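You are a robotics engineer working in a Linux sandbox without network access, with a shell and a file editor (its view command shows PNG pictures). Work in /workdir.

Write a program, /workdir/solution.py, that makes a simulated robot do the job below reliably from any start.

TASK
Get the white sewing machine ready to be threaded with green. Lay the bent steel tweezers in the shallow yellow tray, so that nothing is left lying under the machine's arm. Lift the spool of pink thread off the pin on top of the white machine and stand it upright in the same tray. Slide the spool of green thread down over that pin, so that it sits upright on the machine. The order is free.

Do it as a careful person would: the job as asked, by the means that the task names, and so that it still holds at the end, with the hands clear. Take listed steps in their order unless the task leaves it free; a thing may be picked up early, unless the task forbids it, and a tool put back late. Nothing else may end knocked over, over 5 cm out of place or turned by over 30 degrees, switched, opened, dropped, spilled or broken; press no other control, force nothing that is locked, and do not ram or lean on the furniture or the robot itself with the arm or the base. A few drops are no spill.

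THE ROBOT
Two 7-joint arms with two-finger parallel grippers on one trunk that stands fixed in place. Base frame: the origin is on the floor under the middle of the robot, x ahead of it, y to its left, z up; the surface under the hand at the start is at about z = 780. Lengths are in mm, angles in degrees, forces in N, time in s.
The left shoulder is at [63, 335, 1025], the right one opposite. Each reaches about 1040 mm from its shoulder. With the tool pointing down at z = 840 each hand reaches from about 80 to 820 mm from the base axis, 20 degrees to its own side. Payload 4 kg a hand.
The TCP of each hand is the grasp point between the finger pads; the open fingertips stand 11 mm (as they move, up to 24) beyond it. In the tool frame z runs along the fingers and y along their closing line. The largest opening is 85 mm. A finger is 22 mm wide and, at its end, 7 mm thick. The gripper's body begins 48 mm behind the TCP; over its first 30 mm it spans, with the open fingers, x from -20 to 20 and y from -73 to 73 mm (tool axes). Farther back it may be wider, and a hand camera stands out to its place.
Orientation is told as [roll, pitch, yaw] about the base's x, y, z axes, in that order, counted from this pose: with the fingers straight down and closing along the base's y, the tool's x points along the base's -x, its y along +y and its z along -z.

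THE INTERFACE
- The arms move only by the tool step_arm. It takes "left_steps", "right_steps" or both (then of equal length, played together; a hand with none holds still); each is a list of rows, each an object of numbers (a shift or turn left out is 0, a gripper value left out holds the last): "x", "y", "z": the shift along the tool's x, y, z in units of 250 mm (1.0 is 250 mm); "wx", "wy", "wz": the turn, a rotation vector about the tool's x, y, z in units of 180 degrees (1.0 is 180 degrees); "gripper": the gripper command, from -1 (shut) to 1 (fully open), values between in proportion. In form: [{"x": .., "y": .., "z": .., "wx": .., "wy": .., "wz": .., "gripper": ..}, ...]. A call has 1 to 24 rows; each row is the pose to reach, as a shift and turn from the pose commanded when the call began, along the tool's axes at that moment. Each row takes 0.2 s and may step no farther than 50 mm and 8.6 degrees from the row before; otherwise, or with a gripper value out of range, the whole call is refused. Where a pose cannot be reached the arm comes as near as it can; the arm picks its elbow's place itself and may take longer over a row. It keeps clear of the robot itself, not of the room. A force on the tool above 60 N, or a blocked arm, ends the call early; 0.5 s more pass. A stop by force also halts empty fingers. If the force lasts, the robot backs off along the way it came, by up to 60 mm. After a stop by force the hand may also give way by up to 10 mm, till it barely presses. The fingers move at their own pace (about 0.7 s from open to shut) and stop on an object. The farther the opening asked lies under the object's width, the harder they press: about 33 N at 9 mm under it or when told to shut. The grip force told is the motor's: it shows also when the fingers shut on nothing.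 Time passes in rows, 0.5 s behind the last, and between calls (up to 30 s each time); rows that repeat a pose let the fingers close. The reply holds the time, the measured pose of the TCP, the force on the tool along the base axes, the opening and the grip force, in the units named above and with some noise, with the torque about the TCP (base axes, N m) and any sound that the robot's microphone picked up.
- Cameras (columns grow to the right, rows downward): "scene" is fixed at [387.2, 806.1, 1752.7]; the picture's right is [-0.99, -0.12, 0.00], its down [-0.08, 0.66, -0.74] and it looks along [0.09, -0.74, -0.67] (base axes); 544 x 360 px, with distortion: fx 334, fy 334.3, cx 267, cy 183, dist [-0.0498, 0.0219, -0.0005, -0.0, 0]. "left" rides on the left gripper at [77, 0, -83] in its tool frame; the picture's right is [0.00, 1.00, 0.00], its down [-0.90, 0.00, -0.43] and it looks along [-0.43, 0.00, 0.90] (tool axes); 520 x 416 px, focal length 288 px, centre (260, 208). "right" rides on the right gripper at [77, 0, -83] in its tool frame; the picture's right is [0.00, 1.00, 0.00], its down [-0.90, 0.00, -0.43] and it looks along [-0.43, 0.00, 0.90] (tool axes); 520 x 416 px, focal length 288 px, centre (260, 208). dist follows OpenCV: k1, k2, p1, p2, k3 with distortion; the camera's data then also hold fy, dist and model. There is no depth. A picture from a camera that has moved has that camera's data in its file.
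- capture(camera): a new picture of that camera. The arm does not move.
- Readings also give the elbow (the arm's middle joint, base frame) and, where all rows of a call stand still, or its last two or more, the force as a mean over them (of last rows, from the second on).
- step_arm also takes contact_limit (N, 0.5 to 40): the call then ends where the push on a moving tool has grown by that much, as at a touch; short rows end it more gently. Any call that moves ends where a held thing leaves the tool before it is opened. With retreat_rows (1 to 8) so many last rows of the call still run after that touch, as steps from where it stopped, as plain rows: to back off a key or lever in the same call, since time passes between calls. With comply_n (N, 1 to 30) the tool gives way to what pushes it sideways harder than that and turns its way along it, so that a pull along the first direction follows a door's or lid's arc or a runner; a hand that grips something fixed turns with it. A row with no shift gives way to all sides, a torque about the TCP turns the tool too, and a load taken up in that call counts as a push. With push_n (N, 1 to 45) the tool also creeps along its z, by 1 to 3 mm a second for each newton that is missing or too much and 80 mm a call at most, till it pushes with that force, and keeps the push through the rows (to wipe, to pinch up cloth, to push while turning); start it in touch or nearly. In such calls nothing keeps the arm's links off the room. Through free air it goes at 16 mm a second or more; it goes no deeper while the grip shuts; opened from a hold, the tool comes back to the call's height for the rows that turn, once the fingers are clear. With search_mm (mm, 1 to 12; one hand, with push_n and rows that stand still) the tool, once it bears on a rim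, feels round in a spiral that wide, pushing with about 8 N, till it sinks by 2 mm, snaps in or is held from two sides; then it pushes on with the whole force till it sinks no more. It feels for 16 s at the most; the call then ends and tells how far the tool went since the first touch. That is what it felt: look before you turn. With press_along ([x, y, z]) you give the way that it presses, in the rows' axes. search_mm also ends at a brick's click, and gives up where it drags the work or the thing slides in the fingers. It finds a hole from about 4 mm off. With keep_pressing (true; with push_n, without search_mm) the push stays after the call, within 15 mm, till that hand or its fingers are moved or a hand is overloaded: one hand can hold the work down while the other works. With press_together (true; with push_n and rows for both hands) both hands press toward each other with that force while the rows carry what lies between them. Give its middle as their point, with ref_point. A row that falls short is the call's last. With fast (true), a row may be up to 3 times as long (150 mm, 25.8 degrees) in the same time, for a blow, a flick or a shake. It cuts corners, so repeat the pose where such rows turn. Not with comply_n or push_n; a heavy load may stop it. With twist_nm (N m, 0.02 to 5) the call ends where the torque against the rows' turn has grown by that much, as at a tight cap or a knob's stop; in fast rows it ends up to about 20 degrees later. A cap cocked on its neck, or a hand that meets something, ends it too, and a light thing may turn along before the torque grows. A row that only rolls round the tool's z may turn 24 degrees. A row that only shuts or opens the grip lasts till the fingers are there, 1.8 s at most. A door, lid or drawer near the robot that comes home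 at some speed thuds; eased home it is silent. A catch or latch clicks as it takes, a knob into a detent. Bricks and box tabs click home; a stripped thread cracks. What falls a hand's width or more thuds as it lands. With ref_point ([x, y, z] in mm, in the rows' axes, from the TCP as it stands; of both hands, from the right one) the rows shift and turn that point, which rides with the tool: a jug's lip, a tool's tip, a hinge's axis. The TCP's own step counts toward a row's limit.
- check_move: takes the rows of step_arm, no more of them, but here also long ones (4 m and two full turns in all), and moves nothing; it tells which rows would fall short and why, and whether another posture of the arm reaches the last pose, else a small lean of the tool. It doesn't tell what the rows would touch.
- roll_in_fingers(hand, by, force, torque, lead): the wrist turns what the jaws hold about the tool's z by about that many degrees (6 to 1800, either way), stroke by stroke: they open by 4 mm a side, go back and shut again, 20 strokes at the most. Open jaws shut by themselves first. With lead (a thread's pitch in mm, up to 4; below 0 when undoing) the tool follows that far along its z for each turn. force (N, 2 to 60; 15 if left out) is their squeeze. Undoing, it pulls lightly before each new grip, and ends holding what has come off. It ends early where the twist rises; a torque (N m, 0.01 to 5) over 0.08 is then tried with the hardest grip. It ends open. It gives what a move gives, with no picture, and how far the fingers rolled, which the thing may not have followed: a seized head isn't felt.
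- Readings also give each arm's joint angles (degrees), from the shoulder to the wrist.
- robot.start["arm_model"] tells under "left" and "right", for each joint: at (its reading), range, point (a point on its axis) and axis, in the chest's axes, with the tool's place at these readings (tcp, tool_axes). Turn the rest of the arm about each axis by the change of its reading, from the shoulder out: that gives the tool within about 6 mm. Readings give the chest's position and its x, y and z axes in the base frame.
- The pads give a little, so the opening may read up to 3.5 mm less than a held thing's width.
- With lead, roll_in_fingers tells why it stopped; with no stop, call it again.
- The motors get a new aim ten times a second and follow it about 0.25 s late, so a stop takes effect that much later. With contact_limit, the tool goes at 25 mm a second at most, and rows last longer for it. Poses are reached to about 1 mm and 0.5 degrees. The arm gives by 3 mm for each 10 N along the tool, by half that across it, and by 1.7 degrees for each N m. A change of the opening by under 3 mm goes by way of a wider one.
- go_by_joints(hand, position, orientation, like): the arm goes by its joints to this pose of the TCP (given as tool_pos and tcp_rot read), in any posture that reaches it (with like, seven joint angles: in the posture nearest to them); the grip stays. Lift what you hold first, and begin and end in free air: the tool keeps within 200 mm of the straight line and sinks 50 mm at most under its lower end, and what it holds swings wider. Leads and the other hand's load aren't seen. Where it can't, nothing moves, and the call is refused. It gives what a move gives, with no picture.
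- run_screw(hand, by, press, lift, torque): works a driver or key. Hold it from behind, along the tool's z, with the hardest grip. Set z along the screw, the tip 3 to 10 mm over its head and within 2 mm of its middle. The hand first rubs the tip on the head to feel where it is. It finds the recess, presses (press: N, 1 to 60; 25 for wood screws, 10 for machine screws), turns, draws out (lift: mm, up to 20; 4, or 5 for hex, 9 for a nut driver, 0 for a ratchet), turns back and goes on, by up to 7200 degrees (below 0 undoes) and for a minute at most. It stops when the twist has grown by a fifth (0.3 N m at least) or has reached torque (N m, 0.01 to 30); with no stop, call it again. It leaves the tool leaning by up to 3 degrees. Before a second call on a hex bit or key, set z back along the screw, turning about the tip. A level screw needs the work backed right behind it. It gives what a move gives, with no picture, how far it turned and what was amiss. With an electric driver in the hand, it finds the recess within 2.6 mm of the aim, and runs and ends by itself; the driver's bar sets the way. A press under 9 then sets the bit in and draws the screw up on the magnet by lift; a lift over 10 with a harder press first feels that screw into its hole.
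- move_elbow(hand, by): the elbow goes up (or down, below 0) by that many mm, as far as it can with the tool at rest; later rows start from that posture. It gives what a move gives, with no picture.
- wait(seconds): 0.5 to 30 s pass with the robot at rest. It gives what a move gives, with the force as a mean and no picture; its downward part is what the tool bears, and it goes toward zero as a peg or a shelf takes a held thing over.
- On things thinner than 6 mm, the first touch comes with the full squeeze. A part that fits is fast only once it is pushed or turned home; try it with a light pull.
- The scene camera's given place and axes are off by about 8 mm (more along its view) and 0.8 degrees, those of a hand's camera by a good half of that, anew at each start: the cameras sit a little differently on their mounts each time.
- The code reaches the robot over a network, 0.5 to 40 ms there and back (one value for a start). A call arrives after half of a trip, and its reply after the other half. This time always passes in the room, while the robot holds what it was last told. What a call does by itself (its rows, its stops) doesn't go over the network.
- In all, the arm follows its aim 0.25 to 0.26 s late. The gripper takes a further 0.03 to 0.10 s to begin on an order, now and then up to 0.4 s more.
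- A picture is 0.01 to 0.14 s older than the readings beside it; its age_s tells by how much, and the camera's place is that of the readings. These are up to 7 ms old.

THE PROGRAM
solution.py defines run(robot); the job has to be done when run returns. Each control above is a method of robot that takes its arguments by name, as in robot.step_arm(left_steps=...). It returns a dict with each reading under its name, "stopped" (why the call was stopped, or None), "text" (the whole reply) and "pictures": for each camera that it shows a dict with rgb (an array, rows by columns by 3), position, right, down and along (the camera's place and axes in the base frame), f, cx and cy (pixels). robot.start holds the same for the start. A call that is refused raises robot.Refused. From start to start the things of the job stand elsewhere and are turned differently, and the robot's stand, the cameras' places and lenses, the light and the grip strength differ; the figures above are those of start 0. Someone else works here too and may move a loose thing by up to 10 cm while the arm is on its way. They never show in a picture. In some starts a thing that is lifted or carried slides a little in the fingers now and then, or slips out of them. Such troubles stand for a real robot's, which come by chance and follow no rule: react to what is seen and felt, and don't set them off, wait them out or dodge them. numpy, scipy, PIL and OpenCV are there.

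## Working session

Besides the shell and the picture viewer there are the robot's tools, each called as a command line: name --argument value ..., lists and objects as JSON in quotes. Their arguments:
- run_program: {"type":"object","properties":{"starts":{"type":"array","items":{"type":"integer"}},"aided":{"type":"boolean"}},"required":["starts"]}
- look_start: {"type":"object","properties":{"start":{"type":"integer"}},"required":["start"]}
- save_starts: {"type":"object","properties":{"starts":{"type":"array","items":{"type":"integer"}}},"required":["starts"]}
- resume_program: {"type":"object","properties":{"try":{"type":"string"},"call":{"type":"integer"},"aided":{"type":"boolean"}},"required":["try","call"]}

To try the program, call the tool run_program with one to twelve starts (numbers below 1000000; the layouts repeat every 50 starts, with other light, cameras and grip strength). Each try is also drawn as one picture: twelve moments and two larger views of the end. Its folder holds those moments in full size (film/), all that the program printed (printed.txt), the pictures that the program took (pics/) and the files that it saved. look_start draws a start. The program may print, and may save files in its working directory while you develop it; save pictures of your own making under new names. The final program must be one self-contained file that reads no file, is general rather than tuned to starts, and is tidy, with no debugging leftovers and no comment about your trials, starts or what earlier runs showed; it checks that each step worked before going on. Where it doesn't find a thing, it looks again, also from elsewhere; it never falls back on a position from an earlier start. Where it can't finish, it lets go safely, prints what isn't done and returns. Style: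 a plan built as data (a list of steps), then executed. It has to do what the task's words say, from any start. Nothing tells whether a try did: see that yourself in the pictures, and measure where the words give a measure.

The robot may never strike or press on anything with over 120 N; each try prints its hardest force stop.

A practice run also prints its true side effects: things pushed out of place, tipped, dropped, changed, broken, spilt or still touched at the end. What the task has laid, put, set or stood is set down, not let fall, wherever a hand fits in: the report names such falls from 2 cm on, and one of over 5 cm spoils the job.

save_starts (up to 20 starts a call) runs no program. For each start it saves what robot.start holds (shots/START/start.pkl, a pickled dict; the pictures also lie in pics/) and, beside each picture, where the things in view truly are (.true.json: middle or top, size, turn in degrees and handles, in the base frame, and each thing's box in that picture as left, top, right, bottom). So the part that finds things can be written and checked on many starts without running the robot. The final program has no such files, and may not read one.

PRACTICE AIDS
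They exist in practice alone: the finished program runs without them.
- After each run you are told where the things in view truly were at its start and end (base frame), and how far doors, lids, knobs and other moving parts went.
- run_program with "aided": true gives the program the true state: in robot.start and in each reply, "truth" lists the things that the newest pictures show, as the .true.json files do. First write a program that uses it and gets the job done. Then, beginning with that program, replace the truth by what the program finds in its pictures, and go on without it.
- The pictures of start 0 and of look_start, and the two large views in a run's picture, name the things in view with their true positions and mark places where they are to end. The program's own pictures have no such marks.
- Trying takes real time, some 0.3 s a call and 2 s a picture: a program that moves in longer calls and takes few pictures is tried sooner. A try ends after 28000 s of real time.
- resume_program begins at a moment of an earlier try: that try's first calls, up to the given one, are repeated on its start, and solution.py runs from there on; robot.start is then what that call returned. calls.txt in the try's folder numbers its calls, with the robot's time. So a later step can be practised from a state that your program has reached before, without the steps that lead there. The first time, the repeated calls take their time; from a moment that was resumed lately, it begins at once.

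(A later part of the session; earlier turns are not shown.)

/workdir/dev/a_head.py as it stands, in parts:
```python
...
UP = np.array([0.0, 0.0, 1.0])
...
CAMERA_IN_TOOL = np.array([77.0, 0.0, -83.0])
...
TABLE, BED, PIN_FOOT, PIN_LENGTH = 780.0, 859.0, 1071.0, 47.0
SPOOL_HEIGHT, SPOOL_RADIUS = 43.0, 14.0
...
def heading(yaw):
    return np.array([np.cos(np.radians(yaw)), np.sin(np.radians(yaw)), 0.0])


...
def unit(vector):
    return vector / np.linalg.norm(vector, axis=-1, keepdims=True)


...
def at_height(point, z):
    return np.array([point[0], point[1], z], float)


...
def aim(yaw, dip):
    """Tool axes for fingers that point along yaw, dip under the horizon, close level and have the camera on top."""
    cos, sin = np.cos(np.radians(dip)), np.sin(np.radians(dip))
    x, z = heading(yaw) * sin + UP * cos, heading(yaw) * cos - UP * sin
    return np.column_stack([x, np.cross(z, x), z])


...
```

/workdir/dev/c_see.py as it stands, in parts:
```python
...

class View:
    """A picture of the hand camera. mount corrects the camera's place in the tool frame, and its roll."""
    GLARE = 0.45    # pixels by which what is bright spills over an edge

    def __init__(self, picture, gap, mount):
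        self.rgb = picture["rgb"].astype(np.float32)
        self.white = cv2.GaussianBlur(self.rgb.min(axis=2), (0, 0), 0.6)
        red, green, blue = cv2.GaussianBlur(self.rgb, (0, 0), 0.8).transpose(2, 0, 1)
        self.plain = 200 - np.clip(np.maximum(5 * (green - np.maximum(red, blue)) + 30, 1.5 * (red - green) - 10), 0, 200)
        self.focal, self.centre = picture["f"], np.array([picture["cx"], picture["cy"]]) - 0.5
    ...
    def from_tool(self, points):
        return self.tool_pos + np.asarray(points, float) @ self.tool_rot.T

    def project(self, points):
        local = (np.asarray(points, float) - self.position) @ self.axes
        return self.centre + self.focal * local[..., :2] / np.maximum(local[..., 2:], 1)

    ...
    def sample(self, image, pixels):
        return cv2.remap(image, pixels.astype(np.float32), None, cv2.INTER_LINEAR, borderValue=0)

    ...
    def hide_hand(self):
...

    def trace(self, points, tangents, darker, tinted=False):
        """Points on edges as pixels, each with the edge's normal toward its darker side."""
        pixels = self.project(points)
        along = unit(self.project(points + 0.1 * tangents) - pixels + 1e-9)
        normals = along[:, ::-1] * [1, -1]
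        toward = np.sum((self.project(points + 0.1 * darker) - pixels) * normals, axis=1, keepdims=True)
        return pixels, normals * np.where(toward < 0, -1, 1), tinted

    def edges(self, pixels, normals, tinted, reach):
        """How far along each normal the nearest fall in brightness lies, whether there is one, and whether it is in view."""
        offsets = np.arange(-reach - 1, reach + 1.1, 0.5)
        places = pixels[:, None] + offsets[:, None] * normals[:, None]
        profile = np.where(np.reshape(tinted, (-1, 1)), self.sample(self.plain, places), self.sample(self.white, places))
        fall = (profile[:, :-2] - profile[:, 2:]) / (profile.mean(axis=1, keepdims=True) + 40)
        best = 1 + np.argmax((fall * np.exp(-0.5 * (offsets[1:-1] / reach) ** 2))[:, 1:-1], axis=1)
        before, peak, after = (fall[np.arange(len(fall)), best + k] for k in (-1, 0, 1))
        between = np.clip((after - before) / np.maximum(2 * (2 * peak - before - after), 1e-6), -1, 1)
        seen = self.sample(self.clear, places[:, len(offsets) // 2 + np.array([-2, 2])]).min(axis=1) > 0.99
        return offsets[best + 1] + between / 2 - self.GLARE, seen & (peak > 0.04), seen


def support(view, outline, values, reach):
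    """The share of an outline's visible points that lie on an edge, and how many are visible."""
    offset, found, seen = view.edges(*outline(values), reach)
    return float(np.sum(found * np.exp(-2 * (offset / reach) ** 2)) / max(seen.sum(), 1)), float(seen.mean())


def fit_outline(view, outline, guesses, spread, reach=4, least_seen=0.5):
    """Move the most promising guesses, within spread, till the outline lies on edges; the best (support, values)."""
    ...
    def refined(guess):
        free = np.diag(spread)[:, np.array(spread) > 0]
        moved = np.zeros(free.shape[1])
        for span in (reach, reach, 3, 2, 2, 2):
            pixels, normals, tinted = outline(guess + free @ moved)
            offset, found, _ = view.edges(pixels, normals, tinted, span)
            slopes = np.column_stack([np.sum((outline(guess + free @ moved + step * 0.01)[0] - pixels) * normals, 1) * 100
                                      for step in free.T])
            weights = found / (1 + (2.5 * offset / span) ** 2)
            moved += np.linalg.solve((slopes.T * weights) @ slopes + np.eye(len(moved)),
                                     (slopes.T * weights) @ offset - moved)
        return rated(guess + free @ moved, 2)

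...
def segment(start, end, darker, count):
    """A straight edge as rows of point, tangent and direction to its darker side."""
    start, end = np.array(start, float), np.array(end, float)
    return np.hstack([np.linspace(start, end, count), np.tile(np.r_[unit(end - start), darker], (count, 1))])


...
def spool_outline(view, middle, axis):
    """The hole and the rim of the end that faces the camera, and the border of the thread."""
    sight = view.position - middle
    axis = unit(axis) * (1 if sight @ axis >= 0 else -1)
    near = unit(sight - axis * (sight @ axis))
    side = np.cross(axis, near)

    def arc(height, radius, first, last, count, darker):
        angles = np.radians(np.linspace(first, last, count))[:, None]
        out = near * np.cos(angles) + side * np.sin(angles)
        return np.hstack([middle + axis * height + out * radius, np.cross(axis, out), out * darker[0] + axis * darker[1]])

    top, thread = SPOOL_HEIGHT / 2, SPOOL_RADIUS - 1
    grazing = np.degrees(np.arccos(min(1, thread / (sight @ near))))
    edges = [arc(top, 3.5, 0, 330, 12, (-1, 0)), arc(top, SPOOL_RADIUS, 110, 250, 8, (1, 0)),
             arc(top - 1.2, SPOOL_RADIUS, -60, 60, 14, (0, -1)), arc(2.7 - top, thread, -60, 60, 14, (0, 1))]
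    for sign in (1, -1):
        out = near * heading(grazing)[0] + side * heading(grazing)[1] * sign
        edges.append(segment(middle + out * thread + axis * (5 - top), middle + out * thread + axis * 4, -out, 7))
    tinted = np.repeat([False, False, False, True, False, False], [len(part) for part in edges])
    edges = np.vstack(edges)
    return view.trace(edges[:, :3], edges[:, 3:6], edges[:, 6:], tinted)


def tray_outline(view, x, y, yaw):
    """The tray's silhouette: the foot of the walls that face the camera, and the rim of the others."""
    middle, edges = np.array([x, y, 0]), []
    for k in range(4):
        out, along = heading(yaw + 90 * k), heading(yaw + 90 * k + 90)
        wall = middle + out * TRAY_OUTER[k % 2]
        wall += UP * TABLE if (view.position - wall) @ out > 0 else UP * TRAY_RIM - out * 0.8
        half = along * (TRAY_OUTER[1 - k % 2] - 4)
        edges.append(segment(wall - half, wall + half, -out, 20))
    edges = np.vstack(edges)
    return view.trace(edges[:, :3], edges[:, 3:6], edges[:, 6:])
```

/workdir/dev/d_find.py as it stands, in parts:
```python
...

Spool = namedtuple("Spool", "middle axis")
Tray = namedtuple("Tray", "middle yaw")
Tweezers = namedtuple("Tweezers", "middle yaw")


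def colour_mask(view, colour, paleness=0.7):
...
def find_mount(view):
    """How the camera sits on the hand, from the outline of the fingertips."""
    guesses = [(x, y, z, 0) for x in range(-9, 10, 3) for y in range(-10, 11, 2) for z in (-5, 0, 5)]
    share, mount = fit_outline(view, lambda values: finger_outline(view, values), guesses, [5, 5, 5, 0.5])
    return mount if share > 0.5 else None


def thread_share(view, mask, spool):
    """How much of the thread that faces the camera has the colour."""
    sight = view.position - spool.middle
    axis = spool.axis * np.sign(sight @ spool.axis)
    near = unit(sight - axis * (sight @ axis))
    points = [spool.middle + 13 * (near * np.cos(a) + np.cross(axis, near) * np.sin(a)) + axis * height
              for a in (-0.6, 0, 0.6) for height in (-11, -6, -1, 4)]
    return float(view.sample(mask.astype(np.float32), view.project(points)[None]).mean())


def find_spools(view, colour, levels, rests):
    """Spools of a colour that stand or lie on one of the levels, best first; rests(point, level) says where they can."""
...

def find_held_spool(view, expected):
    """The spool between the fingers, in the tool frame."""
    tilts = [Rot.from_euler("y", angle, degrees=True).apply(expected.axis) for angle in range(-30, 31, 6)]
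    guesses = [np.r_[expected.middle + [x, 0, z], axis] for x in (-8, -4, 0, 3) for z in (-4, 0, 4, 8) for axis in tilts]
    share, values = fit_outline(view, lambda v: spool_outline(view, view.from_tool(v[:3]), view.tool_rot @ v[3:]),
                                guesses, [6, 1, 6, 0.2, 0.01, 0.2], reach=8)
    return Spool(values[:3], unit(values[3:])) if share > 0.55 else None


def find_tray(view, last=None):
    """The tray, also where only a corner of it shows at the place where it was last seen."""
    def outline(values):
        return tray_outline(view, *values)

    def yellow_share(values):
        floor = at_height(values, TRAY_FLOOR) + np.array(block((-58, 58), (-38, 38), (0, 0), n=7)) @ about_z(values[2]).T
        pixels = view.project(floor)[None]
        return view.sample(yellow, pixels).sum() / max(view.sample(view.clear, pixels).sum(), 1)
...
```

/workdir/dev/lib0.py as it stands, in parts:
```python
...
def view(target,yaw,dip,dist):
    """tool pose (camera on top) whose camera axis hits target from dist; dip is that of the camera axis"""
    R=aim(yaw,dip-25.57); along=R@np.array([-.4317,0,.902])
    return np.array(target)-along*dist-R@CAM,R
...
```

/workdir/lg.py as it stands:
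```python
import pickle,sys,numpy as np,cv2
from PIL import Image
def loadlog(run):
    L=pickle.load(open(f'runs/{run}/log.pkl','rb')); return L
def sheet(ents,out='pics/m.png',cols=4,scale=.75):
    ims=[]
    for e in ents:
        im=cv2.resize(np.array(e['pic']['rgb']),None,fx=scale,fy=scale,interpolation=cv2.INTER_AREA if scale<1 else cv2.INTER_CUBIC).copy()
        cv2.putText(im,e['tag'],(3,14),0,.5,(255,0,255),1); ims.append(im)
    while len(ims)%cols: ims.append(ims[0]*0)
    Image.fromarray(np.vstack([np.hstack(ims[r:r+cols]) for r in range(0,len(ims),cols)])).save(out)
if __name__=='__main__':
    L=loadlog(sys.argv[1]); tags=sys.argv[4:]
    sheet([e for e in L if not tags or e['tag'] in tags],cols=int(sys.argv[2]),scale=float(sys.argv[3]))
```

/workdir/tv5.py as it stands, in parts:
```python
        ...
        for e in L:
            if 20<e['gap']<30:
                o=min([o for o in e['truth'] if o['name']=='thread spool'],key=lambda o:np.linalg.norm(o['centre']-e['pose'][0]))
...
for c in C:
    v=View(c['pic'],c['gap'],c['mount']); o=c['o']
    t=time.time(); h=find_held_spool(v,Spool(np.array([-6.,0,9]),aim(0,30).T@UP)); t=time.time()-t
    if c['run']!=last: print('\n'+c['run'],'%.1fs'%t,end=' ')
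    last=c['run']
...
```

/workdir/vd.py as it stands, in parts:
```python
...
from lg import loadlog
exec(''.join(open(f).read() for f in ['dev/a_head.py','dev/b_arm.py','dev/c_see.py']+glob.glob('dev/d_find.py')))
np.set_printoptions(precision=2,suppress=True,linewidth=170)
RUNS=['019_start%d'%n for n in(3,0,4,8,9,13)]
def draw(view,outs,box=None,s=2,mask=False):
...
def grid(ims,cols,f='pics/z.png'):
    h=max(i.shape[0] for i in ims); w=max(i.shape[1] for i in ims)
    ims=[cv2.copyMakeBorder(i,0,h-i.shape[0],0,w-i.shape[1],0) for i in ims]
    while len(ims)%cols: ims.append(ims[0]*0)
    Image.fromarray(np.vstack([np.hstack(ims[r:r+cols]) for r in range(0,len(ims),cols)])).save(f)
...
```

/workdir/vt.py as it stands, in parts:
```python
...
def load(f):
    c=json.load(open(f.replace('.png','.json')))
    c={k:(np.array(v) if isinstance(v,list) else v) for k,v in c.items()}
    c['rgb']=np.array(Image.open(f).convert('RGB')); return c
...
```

View /workdir/pics/z.png

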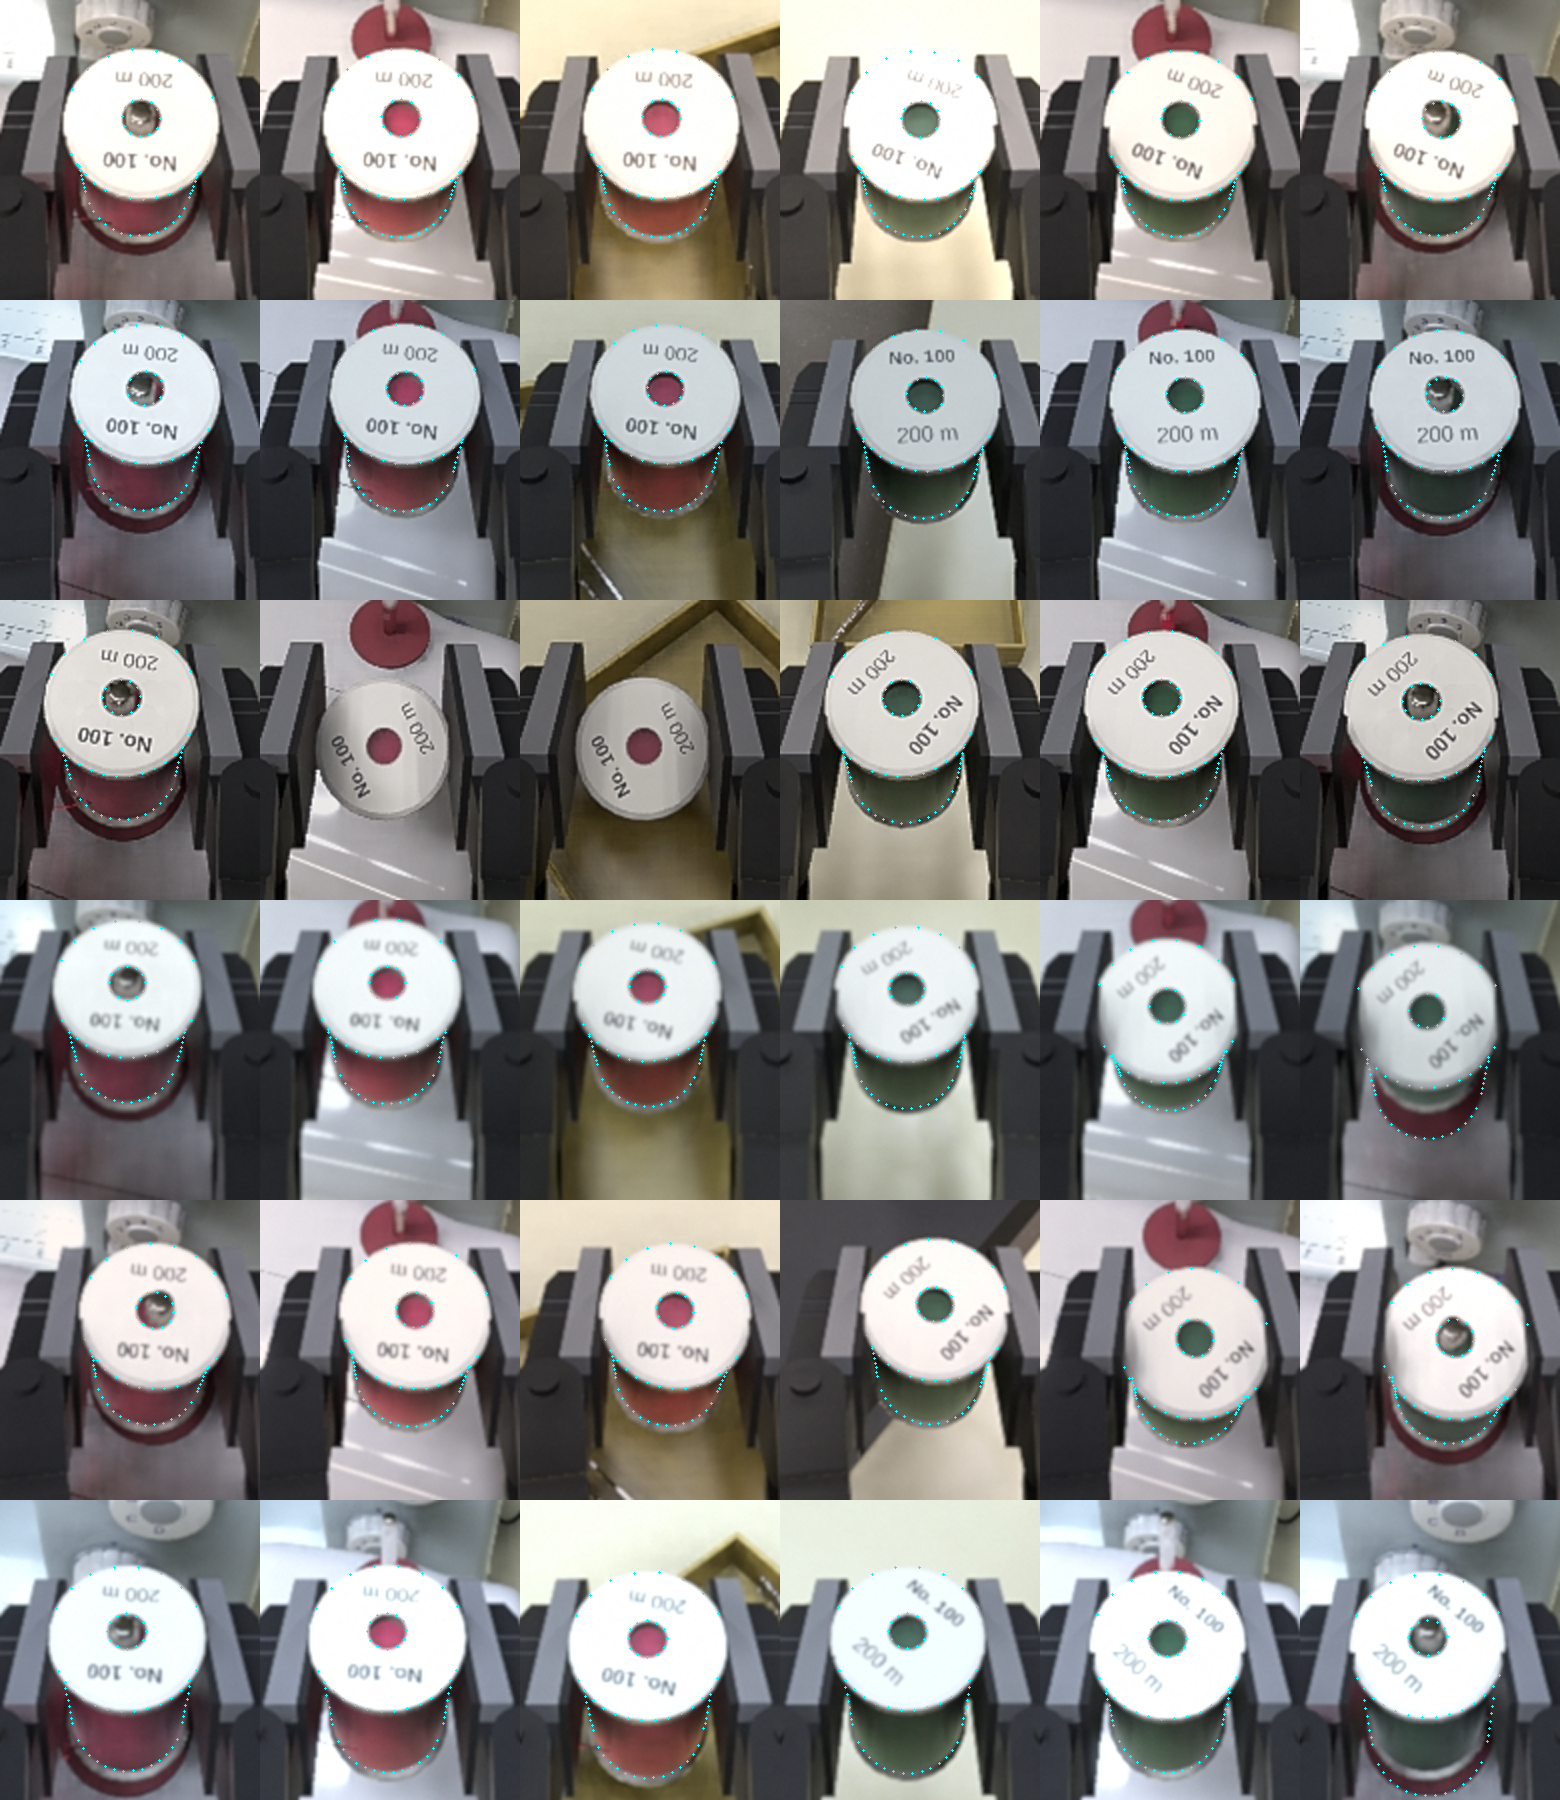

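```bash
cd /workdir && cp dev/c_see.py /tmp/c_old.py && python3 - <<'E'
s=open('dev/c_see.py').read()
s=s.replace('''class View:
    """A picture''','''Outline = namedtuple("Outline", "pixels normals tinted shown")


class View:
    """A picture''')
s=s.replace('''    def trace(self, points, tangents, darker, tinted=False):
        """Points on edges as pixels, each with the edge's normal toward its darker side."""''','''    def trace(self, points, tangents, darker, tinted=False, shown=True):
        """Points on edges as pixels, each with the edge's normal toward its darker or, if tinted, more coloured side."""''')
s=s.replace("return pixels, normals * np.where(toward < 0, -1, 1), tinted","return Outline(pixels, normals * np.where(toward < 0, -1, 1), tinted, shown)")
s=s.replace("def edges(self, pixels, normals, tinted, reach):","def edges(self, outline, reach):")
s=s.replace("places = pixels[:, None] + offsets[:, None] * normals[:, None]","places = outline.pixels[:, None] + offsets[:, None] * outline.normals[:, None]")
s=s.replace("np.where(np.reshape(tinted, (-1, 1)),","np.where(np.reshape(outline.tinted, (-1, 1)),")
s=s.replace("seen = self.sample(self.clear, places[:, len(offsets) // 2 + np.array([-2, 2])]).min(axis=1) > 0.99","seen = outline.shown & (self.sample(self.clear, places[:, len(offsets) // 2 + np.array([-2, 2])]).min(axis=1) > 0.99)")
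s=s.replace("view.edges(*outline(values), reach)","view.edges(outline(values), reach)")
s=s.replace('''            pixels, normals, tinted = outline(guess + free @ moved)
            offset, found, _ = view.edges(pixels, normals, tinted, span)
            slopes = np.column_stack([np.sum((outline(guess + free @ moved + step * 0.01)[0] - pixels) * normals, 1) * 100
                                      for step in free.T])
''','''            now = outline(guess + free @ moved)
            offset, found, _ = view.edges(now, span)
            nudged = [outline(guess + free @ moved + step * 0.01) for step in free.T]
            slopes = np.column_stack([np.sum((other.pixels - now.pixels) * now.normals, 1) * 100 for other in nudged])
''')
i=s.index("    top, thread = SPOOL_HEIGHT"); j=s.index("def tray_outline")
s=s[:i]+'''    top, rim, thread = SPOOL_HEIGHT / 2, SPOOL_RADIUS - RD, SPOOL_RADIUS - 1
    grazing = heading(np.degrees(np.arccos(min(1, thread / (sight @ near + 1e-6)))))
    end = np.vstack([arc(top, 3.5, 0, 330, 12, (-1, 0)), arc(top, rim, 110, 250, 10, (1, 0)),
                     arc(top - 1.2, rim, -60, 60, 14, (1, -1))])
    body = [arc(2.7 - top, thread, -60, 60, 14, (0, 1))]
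    for out in (near * grazing[0] + side * grazing[1] * sign for sign in (1, -1)):
        body.append(segment(middle + out * thread + axis * (5 - top), middle + out * thread + axis * 4, -out, 7))
    edges = np.vstack([end, *body])
    on_body, points = np.arange(len(edges)) >= len(end), edges[:, :3] - middle
    past_end = points + (sight - points) * ((top - points @ axis) / ((sight - points) @ axis + 1e-6))[:, None]
    shown = ~on_body | (np.linalg.norm(past_end - axis * top, axis=1) > rim + 0.5)
    return view.trace(edges[:, :3], edges[:, 3:6], edges[:, 6:], on_body & TM, shown)


'''+s[j:]
s=s.replace("    side = np.cross(axis, near)\n\n    def arc","    side = np.cross(axis, near)\n\n    def arc")
s+="\nimport os\nRD=float(os.environ.get('RD',0)); TM=np.arange(64)<int(os.environ.get('TM',64))\n"
open('dev/c_see.py','w').write(s)
s=open('dev/d_find.py').read()
i=s.index("def find_held_spool"); j=s.index("def find_tray")
s=s[:i]+'''def find_held_spool(view):
    """The spool between the fingers, in the tool frame."""
    def outline(values):
        return spool_outline(view, view.from_tool(values[:3] - unit(values[3:]) * SPOOL_HEIGHT / 2), view.tool_rot @ values[3:])

    axes = [aim(0, dip)[2] for dip in range(-10, 80, 5)]
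    ends = [np.array([x, 0, z], float) for x in range(-14, 21, 2) for z in range(-14, 23, 4)]
    ends.sort(key=lambda end: -support(view, lambda v: outline(v)._replace(tinted=False, shown=np.arange(64) < 36),
                                       np.r_[end, axes[8]], 5)[0])
    share, values = fit_outline(view, outline, [np.r_[end, axis] for end in ends[:6] for axis in axes],
                                [6, 1, 6, 0.2, 0.01, 0.2], reach=6, least_seen=1)
    axis = unit(values[3:])
    return Spool(values[:3] - axis * SPOOL_HEIGHT / 2, axis) if share > 0.35 else None


'''+s[j:]
open('dev/d_find.py','w').write(s)
s=open('tv5.py').read()
s=s.replace("find_held_spool(v,Spool(np.array([-6.,0,9]),aim(0,30).T@UP))","find_held_spool(v)").replace("o=c['o']\n","o=c['o']\n    if c['tag'] in('down','overpin','pinkheld'): continue\n")
open('tv5.py','w').write(s)
E
RD=0.25 python3 tv5.py; RD=0.25 TM=50 python3 tv5.py
```

```text
019_start3 0.7s pinbare [0.8 0.3 1.1] 0.6/0 | pretray2 [-0.6  0.5  0.4] 13.9/14 | overtray2 [-0.   0.8  0.7] 0.5/0 | greenheld [-0.3  1.2  0.3] 0.2/0 | prepin [0.2 0.2 0.8] 0.9/0 | 
019_start0 0.8s pinbare [-0.2 -0.2  1.7] 0.0/0 | pretray2 [0.2 1.  0.6] 2.6/2 | overtray2 [0.3 0.9 1. ] 0.6/0 | greenheld [-0.2  0.6  0. ] 0.9/0 | prepin [-0.  -0.4  0.7] 0.0/0 | 
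019_start4 0.9s pinbare [-4.3  0.6 -6.3] 8.3/16 | pretray2 [-1.7  1.7  6.2] 18.5/14 | overtray2 [-0.2  1.3 -0.5] 14.0/16 | greenheld [-0.1  0.3 -0.1] 0.9/0 | prepin [ 0.4 -0.5  0.8] 0.0/0 | 
019_start8 0.9s pinbare [0.4 0.1 0.9] 0.3/0 | pretray2 [-0.6 -0.1  0.7] 13.6/14 | overtray2 [-0.7  0.9  1.1] 0.4/0 | greenheld [0.  0.7 1. ] 0.5/0 | prepin [-0.2  0.3  0.1] 4.5/5 | 
019_start9 0.8s pinbare [-0.9  0.3 -0.5] 1.3/1 | pretray2 [-0.  -0.4  0.2] 13.5/13 | overtray2 [-1.1 -0.5  0.7] 0.9/1 | greenheld [-0.8 -0.9  0.3] 0.3/0 | prepin [-0.2 -0.  -0.7] 2.8/3 | 
019_start13 0.9s pinbare [-0.5  0.6  0.1] 0.4/0 | pretray2 [-0.7  0.6 -0.1] 8.8/8 | overtray2 [-0.9  0.1 -0.8] 0.7/1 | greenheld [-0.9 -0.6 -0.4] 0.8/0 | prepin [-0.1 -0.1 -0.3] 1.5/2 | 
012_start3 1.0s pinbare [-0.   0.2  2. ] 1.0/0 | pretray2 [-0.6  0.8  1.5] 14.3/15 | overtray2 [-0.4  0.9  1.9] 0.0/0 | greenheld [-1.1  1.2  1.6] 0.5/0 | prepin [0.  0.3 1.7] 0.7/0 | 
mean [-0.43  0.36  0.53] sd [0.83 0.59 1.67]

019_start3 0.9s pinbare [0.9 0.3 1. ] 0.4/0 | pretray2 [-0.5  0.5  0.3] 14.0/14 | overtray2 [0.1 0.8 0.5] 0.5/0 | greenheld [ 0.2  1.2 -0.2] 0.2/0 | prepin [0.3 0.2 0.6] 0.7/0 | 
019_start0 0.9s pinbare [-0.1 -0.2  1.5] 0.0/0 | pretray2 [0.3 1.  0.4] 2.6/2 | overtray2 [0.2 0.9 1. ] 0.6/0 | greenheld [-0.2  0.7 -0. ] 1.0/0 | prepin [ 0.1 -0.4  0.5] 0.0/0 | 
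019_start4 0.8s pinbare [-6.4  0.8 -0.3] 0.0/16 | pretray2 [-5.   1.5 -0.6] 1.3/14 | overtray2 [-0.5  1.5 -9.9] 5.3/16 | greenheld [ 0.   0.2 -0.3] 1.0/0 | prepin [ 0.6 -0.5  0.6] 0.0/0 | 
019_start8 0.8s pinbare [0.4 0.1 0.8] 0.2/0 | pretray2 [-0.6 -0.1  0.7] 13.6/14 | overtray2 [-0.7  0.9  1.1] 0.3/0 | greenheld [0.1 0.7 1. ] 0.5/0 | prepin [-0.2  0.4  0.1] 4.4/5 | 
019_start9 0.7s pinbare [-0.7  0.4 -0.7] 1.2/1 | pretray2 [ 0.1 -0.4  0.1] 13.5/13 | overtray2 [-1.1 -0.6  0.7] 0.9/1 | greenheld [-0.7 -0.9  0.3] 0.3/0 | prepin [-0.1 -0.  -0.8] 2.7/3 | 
019_start13 0.9s pinbare [-0.4  0.6 -0. ] 0.5/0 | pretray2 [-0.6  0.5 -0.2] 8.8/8 | overtray2 [-0.9  0.1 -0.8] 0.7/1 | greenheld [-0.8 -0.6 -0.6] 0.8/0 | prepin [-0.1 -0.1 -0.3] 1.4/2 | 
012_start3 0.7s pinbare [0.1 0.2 1.8] 0.9/0 | pretray2 [-0.4  0.8  1.3] 14.3/15 | overtray2 [-0.2  0.9  1.8] 0.0/0 | greenheld [-0.8  1.2  1.2] 0.4/0 | prepin [0.1 0.4 1.6] 0.4/0 | 
mean [-0.5   0.38  0.12] sd [1.36 0.6  1.87]
```

```bash
cd /workdir && python3 - <<'E'
s=open('dev/c_see.py').read()
s=s[:s.index("\nimport os\nRD")]
s=s.replace("SPOOL_RADIUS - RD","SPOOL_RADIUS - 0.3").replace("on_body & TM","on_body")
open('dev/c_see.py','w').write(s)
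s=open('dev/d_find.py').read()
i=s.index("def find_held_spool"); j=s.index("def find_tray")
s=s[:i]+'''def find_held_spool(view, colour):
    """The spool between the fingers, in the tool frame. Where no thread shows, it points at the camera."""
    def spool(end, axis):
        return Spool(end - unit(axis) * SPOOL_HEIGHT / 2, unit(axis))

    def outline(end, axis):
        return spool_outline(view, *spool(end, axis).moved(view.tool_pos, view.tool_rot))

    ends = [(x, 0, z) for x in range(-14, 21, 2) for z in range(-14, 23, 4)]
    share, end = fit_outline(view, lambda end: outline(end, CAMERA_IN_TOOL - end), ends, [6, 1, 6], reach=5)
    if share < 0.4:
        return None
    guesses = [np.r_[end, aim(0, dip)[2]] for dip in range(-10, 80, 4)]
    _, values = fit_outline(view, lambda v: outline(v[:3], v[3:]), guesses, [6, 1, 6, 0.2, 0.01, 0.2], reach=6, least_seen=1)
    slanted = spool(values[:3], values[3:])
    if thread_share(view, colour_mask(view, colour), slanted.moved(view.tool_pos, view.tool_rot)) > 0.3:
        return slanted
    return spool(end, CAMERA_IN_TOOL - end)


'''+s[j:]
s=s.replace('''Spool = namedtuple("Spool", "middle axis")
Tray = namedtuple("Tray", "middle yaw")
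Tweezers = namedtuple("Tweezers", "middle yaw")
''','''class Spool(namedtuple("Spool", "middle axis")):
    def moved(self, shift, rot):
        return Spool(shift + rot @ self.middle, rot @ self.axis)


Tray = namedtuple("Tray", "middle yaw")
Tweezers = namedtuple("Tweezers", "middle yaw")
''')
open('dev/d_find.py','w').write(s)
s=open('tv5.py').read()
s=s.replace("find_held_spool(v)","find_held_spool(v,'green' if c['tag'] in('greenheld','prepin','overpin') else 'pink')").replace("'down','overpin','pinkheld'","'down','pinkheld'")
open('tv5.py','w').write(s)
s=open('tv1.py').read()
s=s.replace("if 20<e['gap']<30:","if 20<e['gap']<30: continue\n        if 0:")
open('tv1.py','w').write(s)
E
python3 tv5.py; python3 tv1.py 019_start3 019_start0 019_start8 019_start13 012_start3
```

```text
019_start3 0.8s pinbare [1.1 0.3 0.9] 0.7/0 | pretray2 [3.9 0.7 6.7] 7.0/14 | overtray2 [0.2 0.8 0.4] 0.6/0 | greenheld [4.7 1.3 6.1] 21.2/0 | prepin [0.4 0.2 0.6] 0.9/0 | overpin [4.5 0.3 7. ] 21.3/0 | 
019_start0 0.8s pinbare [-0.  -0.2  1.5] 0.0/0 | pretray2 [5.4 0.8 7.1] 19.9/2 | overtray2 [0.5 0.9 0.8] 0.6/0 | greenheld [-0.   0.6 -0.1] 0.8/0 | prepin [ 0.2 -0.4  0.4] 0.0/0 | overpin [ 5.  -0.4  8. ] 21.8/0 | 
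019_start4 0.8s pinbare [-4.1  0.6  6.5] 17.5/16 | pretray2 [-1.5  1.3  4.3] 15.5/14 | overtray2 [ 0.9  1.4 -0. ] 17.5/16 | greenheld [ 0.   0.3 -0.2] 0.9/0 | prepin [ 0.6 -0.5  0.6] 0.0/0 | overpin [0.2 0.1 0.4] 0.8/0 | 
019_start8 0.6s pinbare [0.6 0.1 0.7] 0.4/0 | pretray2 [ 2.5 -0.1  8.4] 6.9/14 | overtray2 [-0.5  0.9  0.9] 0.6/0 | greenheld [0.1 0.6 0.9] 0.5/0 | prepin [ 0.   0.3 -0.1] 4.5/5 | overpin [2.4 0.4 6.2] 19.1/5 | 
019_start9 0.7s pinbare [-0.8  0.3 -0.6] 1.3/1 | pretray2 [ 4.9 -0.4  5.6] 6.5/13 | overtray2 [-0.8 -0.5  0.3] 1.0/1 | greenheld [-0.6 -0.9  0.1] 0.0/0 | prepin [2.8 0.  4.1] 18.3/3 | overpin [ 2.4 -0.2  4.9] 18.3/3 | 
019_start13 0.6s pinbare [5.1 0.6 9.9] 29.7/0 | pretray2 [-0.5  0.6 -0.3] 8.7/8 | overtray2 [-0.7  0.1 -1. ] 0.8/1 | greenheld [-0.7 -0.6 -0.7] 0.7/0 | prepin [ 1.8  0.1 11.5] 28.6/2 | overpin [ 1.9  0.6 10.6] 28.6/2 | 
012_start3 0.6s pinbare [0.2 0.1 1.7] 1.1/0 | pretray2 [-0.4  0.8  1.2] 14.2/15 | overtray2 [-0.2  0.9  1.7] 0.0/0 | greenheld [3.7 1.4 7.8] 21.6/0 | prepin [0.2 0.3 1.5] 0.6/0 | overpin [-0.2  0.   1.8] 1.2/0 | 
mean [1.09 0.32 3.05] sd [2.09 0.56 3.53]
019_start3 v0: p[6.4 3.4] | table: g[-1.6 4.8] T[-2.1 7.8 -0.1] | v1: p[2.9 0.8] | pretw: | twout: | pretray: T[-1.1 1.2 -0.3] | abovetray: | overtray: t[-0.4 -0.2 0.1] | twdone: T[-0.8 0.7 -0.1] | prepink: p[1.7 1. ] | atpink: | pinkdone: p[-0.1 3.2] T[-1.1 0.8 -0.1] | seegreen: p[-3. 15.] g[-0.5 1.6] T[-2.4 4.2 0.4] | pregreen: p[-2.7 12.1] g[0.1 0.7] T[-2.  2.8 0.6] | atgreen: p[-2.7 13.8] T[-1.4 2.6 0.3] | end: g[1.4 0.7]
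019_start0 v0: p[-1.3 -0.9] | table: g[1.6 -1.9] T[1.8 -4.7 -0. ] | v1: p[1.3 -0.2] | pretw: | twout: | pretray: T[0.3 -1.6 0.2] | abovetray: | overtray: t[1.9 -0.8 0.1] | twdone: T[1.7 -0.9 0.4] | prepink: p[0.8 0.1] | atpink: | pinkdone: p[2. 1.6] T[-0.2 -1.2 0.2] | seegreen: p[4. 6.1] g[1.5 0.2] T[1.1 -0.6 0.3] | pregreen: p[4.7 5.9] g[1.1 0.2] T[1. 0. 0.2] | atgreen: p[5.3 8.2] | end: g[1.3 -0. ]
019_start8 v0: p[2.4 0.7] | table: T[0.1 0.2 0.1] | v1: p[1.7 0.4] | pretw: | twout: | pretray: T[-0.4 -0.6 -0. ] | abovetray: | overtray: t[-0.6 -1.5 -0.1] | twdone: T[0.1 -0.6 -0. ] | prepink: p[0.6 0.6] | atpink: | pinkdone: p[0.4 2.5] T[0.2 -0.3 -0.1] | seegreen: g[0.3 0.8] | pregreen: p[0.7 13.3] g[0.3 0.4] T[0.1 0.3 -0.2] | atgreen:
019_start13 v0: p[-15.8  5. ] g[-7.1 6.1] T[-9.  6.1 -0.3] | table: g[-5.8 -3.3] T[-6.7 -8.3 -0.1] | v1: p[-5.4 1.3] | pretw: | twout: | pretray: T[-4.4 -1.7 0.1] | abovetray: t[-2.9 -2.1 -0.1] | overtray: t[-2.3 -2.3 -0.2] | twdone: T[-4.3 -0.9 0.7] | prepink: p[-1.5 0.2] | atpink: | pinkdone: p[-2.1 1.5] T[-4.2 -1.6 0.5] | seegreen: p[-2.3 3.4] g[-2.5 -0.7] T[-4.9 -3.6 0.5] | pregreen: p[-2.4 5.1] g[-1.7 -0.5] T[-4.7 -2.  1. ] | atgreen: g[-0.3 -0.4] T[-3.6 -1.6 0.2] | end: g[-1.8 -0. ]
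012_start3 v0: p[6. 4.] | table: g[-1.9 4.3] T[-2.3 7.1 -0.1] | v1: p[2.2 1. ] | pretw: | twout: | pretray: T[-1.5 1.2 -0.2] | abovetray: | overtray: t[-0.5 -0.2 -0. ] | twdone: T[-1.  1.4 0.2] | prepink: p[1.7 1. ] | atpink: | pinkdone: p[-1.6 3.2]LY T[-1.3 1.6 0.1] | seegreen: g[-0.5 1.6] T[-2.  4.6 0.3] | pregreen: p[-3.5 7.7]LY g[-0.1 0.8] T[-1.6 3.1 0.4] | atgreen: T[-0.4 2.8 0.1]
```

```bash
cd /workdir && cat > t3.py <<'E'
from vd import *
C=pickle.load(open('heldcases.pkl','rb')); ims=[]
for c in C:
    if c['tag'] not in('pretray2','prepin','greenheld','pinbare'): continue
    col='green' if c['tag'] in('greenheld','prepin','overpin') else 'pink'
    v=View(c['pic'],c['gap'],c['mount']); o=c['o']
    m=colour_mask(v,col); im=v.rgb[250:370,200:320].astype(np.uint8)
    ims.append(np.hstack([im,np.dstack([m[250:370,200:320]*255]*3),np.dstack([v.plain[250:370,200:320].astype(np.uint8)]*3)]))
grid(ims,4)
E
python3 t3.py
```

```text
(no output)
```

View /workdir/pics/z.png

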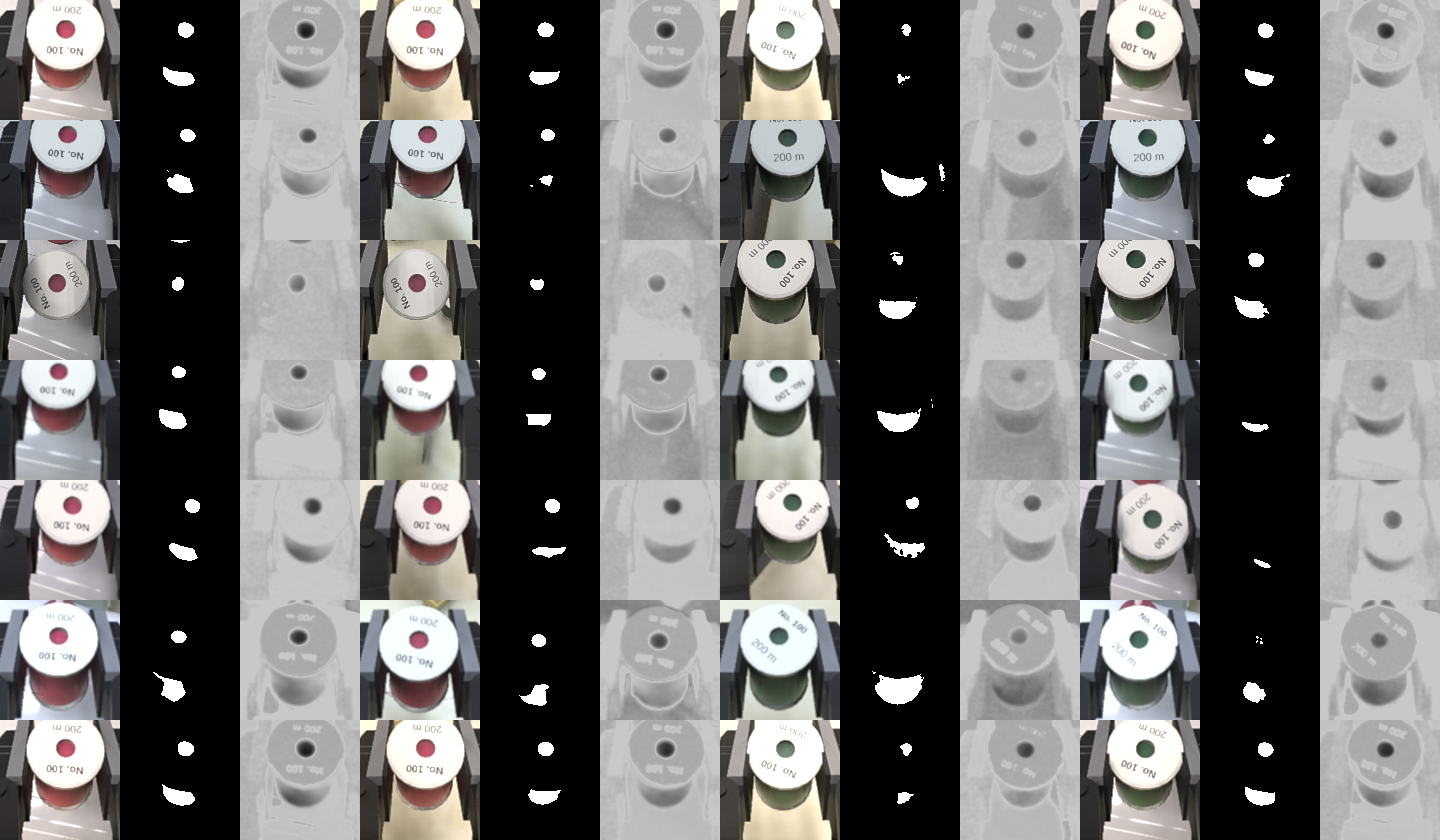

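```bash
cd /workdir && python3 - <<'E'
s=open('dev/d_find.py').read()
s=s.replace("for a in (-0.6, 0, 0.6) for height in (-11, -6, -1, 4)]","for a in np.linspace(-0.6, 0.6, 7) for height in np.linspace(-12, 4, 7)]")
s=s.replace("slanted.moved(view.tool_pos, view.tool_rot)) > 0.3:","slanted.moved(view.tool_pos, view.tool_rot)) > 0.02:")
open('dev/d_find.py','w').write(s)
E
python3 tv5.py; cat > t4.py <<'E'
from vd import *
ims=[]
for r in ['019_start3','019_start0','019_start8']:
    L=loadlog(r); e=[e for e in L if e['tag']=='twdone'][0]; m=find_mount(View(e['pic'],e['gap'],np.zeros(4)))
    for e in L:
        if e['tag'] in('pregreen','pinkdone'):
            v=View(e['pic'],e['gap'],m); v.hide_hand()
            for sp in find_spools(v,'pink',[TABLE],lambda p,l:True)[:1]:
                c=v.project(sp.middle).astype(int); ims.append(draw(v,[spool_outline(v,*sp)],box=(c[0]-30,c[1]-30,60,60),s=4))
grid(ims,6)
E
python3 t4.py
```

```text
019_start3 0.9s pinbare [1.1 0.3 0.9] 0.7/0 | pretray2 [-0.3  0.5  0.2] 13.8/14 | overtray2 [0.2 0.8 0.4] 0.6/0 | greenheld [ 0.1  1.2 -0.1] 0.2/0 | prepin [0.4 0.2 0.6] 0.9/0 | overpin [0.4 0.1 0.5] 0.7/0 | 
019_start0 0.6s pinbare [-0.  -0.2  1.5] 0.0/0 | pretray2 [0.4 0.9 0.3] 2.5/2 | overtray2 [0.5 0.9 0.8] 0.6/0 | greenheld [-0.   0.6 -0.1] 0.8/0 | prepin [ 0.2 -0.4  0.4] 0.0/0 | overpin [ 0.3 -0.2  0.3] 1.8/0 | 
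019_start4 0.7s pinbare [-4.1  0.6  6.5] 17.5/16 | pretray2 [-1.5  1.3  4.3] 15.5/14 | overtray2 [ 0.9  1.4 -0. ] 17.5/16 | greenheld [ 0.   0.3 -0.2] 0.9/0 | prepin [ 0.6 -0.5  0.6] 0.0/0 | overpin [0.2 0.1 0.4] 0.8/0 | 
019_start8 0.6s pinbare [0.6 0.1 0.7] 0.4/0 | pretray2 [-0.5 -0.1  0.6] 13.5/14 | overtray2 [-0.5  0.9  0.9] 0.6/0 | greenheld [0.1 0.6 0.9] 0.5/0 | prepin [ 0.   0.3 -0.1] 4.5/5 | overpin [2.4 0.4 6.2] 19.1/5 | 
019_start9 0.7s pinbare [-0.8  0.3 -0.6] 1.3/1 | pretray2 [ 0.2 -0.4  0.1] 13.4/13 | overtray2 [-0.8 -0.5  0.3] 1.0/1 | greenheld [-0.6 -0.9  0.1] 0.0/0 | prepin [ 0.  -0.  -0.9] 2.9/3 | overpin [ 2.4 -0.2  4.9] 18.3/3 | 
019_start13 0.8s pinbare [-0.3  0.6 -0.1] 0.4/0 | pretray2 [-0.5  0.6 -0.3] 8.7/8 | overtray2 [-0.7  0.1 -1. ] 0.8/1 | greenheld [-0.7 -0.6 -0.7] 0.7/0 | prepin [ 0.  -0.1 -0.5] 1.5/2 | overpin [-0.4  0.4 -0.8] 1.8/2 | 
012_start3 0.9s pinbare [0.2 0.1 1.7] 1.1/0 | pretray2 [-0.4  0.8  1.2] 14.2/15 | overtray2 [-0.2  0.9  1.7] 0.0/0 | greenheld [-0.9  1.2  1.3] 0.6/0 | prepin [0.2 0.3 1.5] 0.6/0 | overpin [-0.2  0.   1.8] 1.2/0 | 
mean [-0.03  0.31  0.86] sd [0.97 0.54 1.68]
```

View /workdir/pics/z.png

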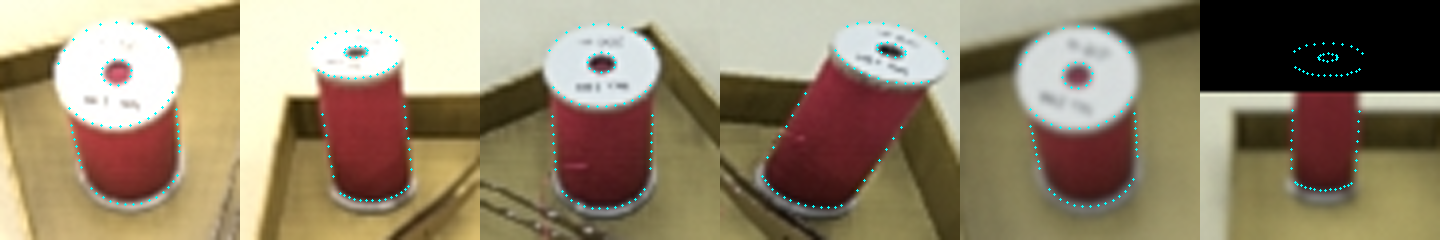

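```bash
cd /workdir && python3 - <<'E'
s=open('dev/d_find.py').read()
s=s.replace("    _, values = fit_outline(view, lambda v: outline(v[:3], v[3:])","    share, values = fit_outline(view, lambda v: outline(v[:3], v[3:])")
s=s.replace("    if thread_share(view, colour_mask(view, colour), slanted","    print('(%.2f)'%share,end='')\n    if share > 0.62 or thread_share(view, colour_mask(view, colour), slanted")
open('dev/d_find.py','w').write(s)
E
python3 tv5.py | sed 's/\[[^]]*\]//g'; sed -i "/print('(%.2f)'/d" dev/d_find.py
cat > t5.py <<'E'
from vd import *
for r in RUNS:
    L=loadlog(r); e=[e for e in L if e['tag']=='twdone'][0]; m=find_mount(View(e['pic'],e['gap'],np.zeros(4)))
    pin=np.array([o['top'] for o in L[0]['truth'] if o['name']=='front machine spool pin'][0]); s=r
    for e in L:
        if e['tag'] in('v0','v1','pretw'):
            v=View(e['pic'],e['gap'],m); v.hide_hand()
            red,green,blue=cv2.GaussianBlur(v.rgb,(0,0),.8).transpose(2,0,1)
            x=(red-green)/(red+green+40)
            P=at_height(pin,BED)+np.array([[heading(a)*d for a in np.arange(60,150,.3)] for d in np.arange(195,222,1.)])
            im=v.sample(x*v.clear,v.project(P)); im=cv2.GaussianBlur(im,(0,0),1.5)-cv2.GaussianBlur(im,(0,0),6); k=np.unravel_index(im.argmax(),im.shape)
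            im2=im.copy(); im2[:,max(0,k[1]-12):k[1]+12]=0
            s+=' | %s %s %.3f/%.3f'%(e['tag'],np.round(P[k]-pin)[:2],im.max(),im2.max())
    print(s)
E
python3 t5.py
```

```text
(0.78)
019_start3 0.7s pinbare  0.7/0 | (0.77)pretray2  13.8/14 | (0.77)overtray2  0.6/0 | (0.65)greenheld  0.2/0 | (0.78)prepin  0.9/0 | (0.82)overpin  0.7/0 | (0.82)
019_start0 0.7s pinbare  0.0/0 | (0.76)pretray2  2.5/2 | (0.78)overtray2  0.6/0 | (0.68)greenheld  0.8/0 | (0.84)prepin  0.0/0 | (0.75)overpin  1.8/0 | (0.38)
019_start4 0.6s pinbare  17.5/16 | (0.38)pretray2  15.5/14 | (0.52)overtray2  17.5/16 | (0.71)greenheld  0.9/0 | (0.72)prepin  0.0/0 | (0.74)overpin  0.8/0 | (0.81)
019_start8 0.6s pinbare  0.4/0 | (0.84)pretray2  13.5/14 | (0.80)overtray2  0.6/0 | (0.69)greenheld  0.5/0 | (0.80)prepin  4.5/5 | (0.82)overpin  3.3/5 | (0.77)
019_start9 0.5s pinbare  1.3/1 | (0.78)pretray2  13.4/13 | (0.76)overtray2  1.0/1 | (0.82)greenheld  0.0/0 | (0.68)prepin  2.9/3 | (0.75)overpin  2.7/3 | (0.79)
019_start13 0.6s pinbare  0.4/0 | (0.76)pretray2  8.7/8 | (0.73)overtray2  0.8/1 | (0.66)greenheld  0.7/0 | (0.84)prepin  1.5/2 | (0.78)overpin  1.8/2 | (0.78)
012_start3 0.6s pinbare  1.1/0 | (0.78)pretray2  14.2/15 | (0.78)overtray2  0.0/0 | (0.64)greenheld  0.6/0 | (0.76)prepin  0.6/0 | (0.79)overpin  1.2/0 | 
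mean  sd 
019_start3 | v0 [-50. 212.] 0.036/0.009 | v1 [-53. 209.] 0.077/0.013 | pretw [-54. 206.] 0.180/0.023
019_start0 | v0 [-58. 202.] 0.038/0.008 | v1 [-56. 204.] 0.086/0.024 | pretw [-56. 204.] 0.185/0.039
019_start4 | v0 [-51. 203.] 0.045/0.017 | v1 [-54. 204.] 0.092/0.011 | pretw [-55. 205.] 0.193/0.032
019_start8 | v0 [-54. 206.] 0.033/0.009 | v1 [-55. 205.] 0.064/0.019 | pretw [-55. 205.] 0.165/0.025
019_start9 | v0 [  0. 210.] 0.019/0.013 | v1 [-56. 204.] 0.067/0.023 | pretw [-56. 204.] 0.180/0.024
019_start13 | v0 [-68. 210.] 0.019/0.008 | v1 [-61. 206.] 0.067/0.013 | pretw [-57. 205.] 0.176/0.018
```

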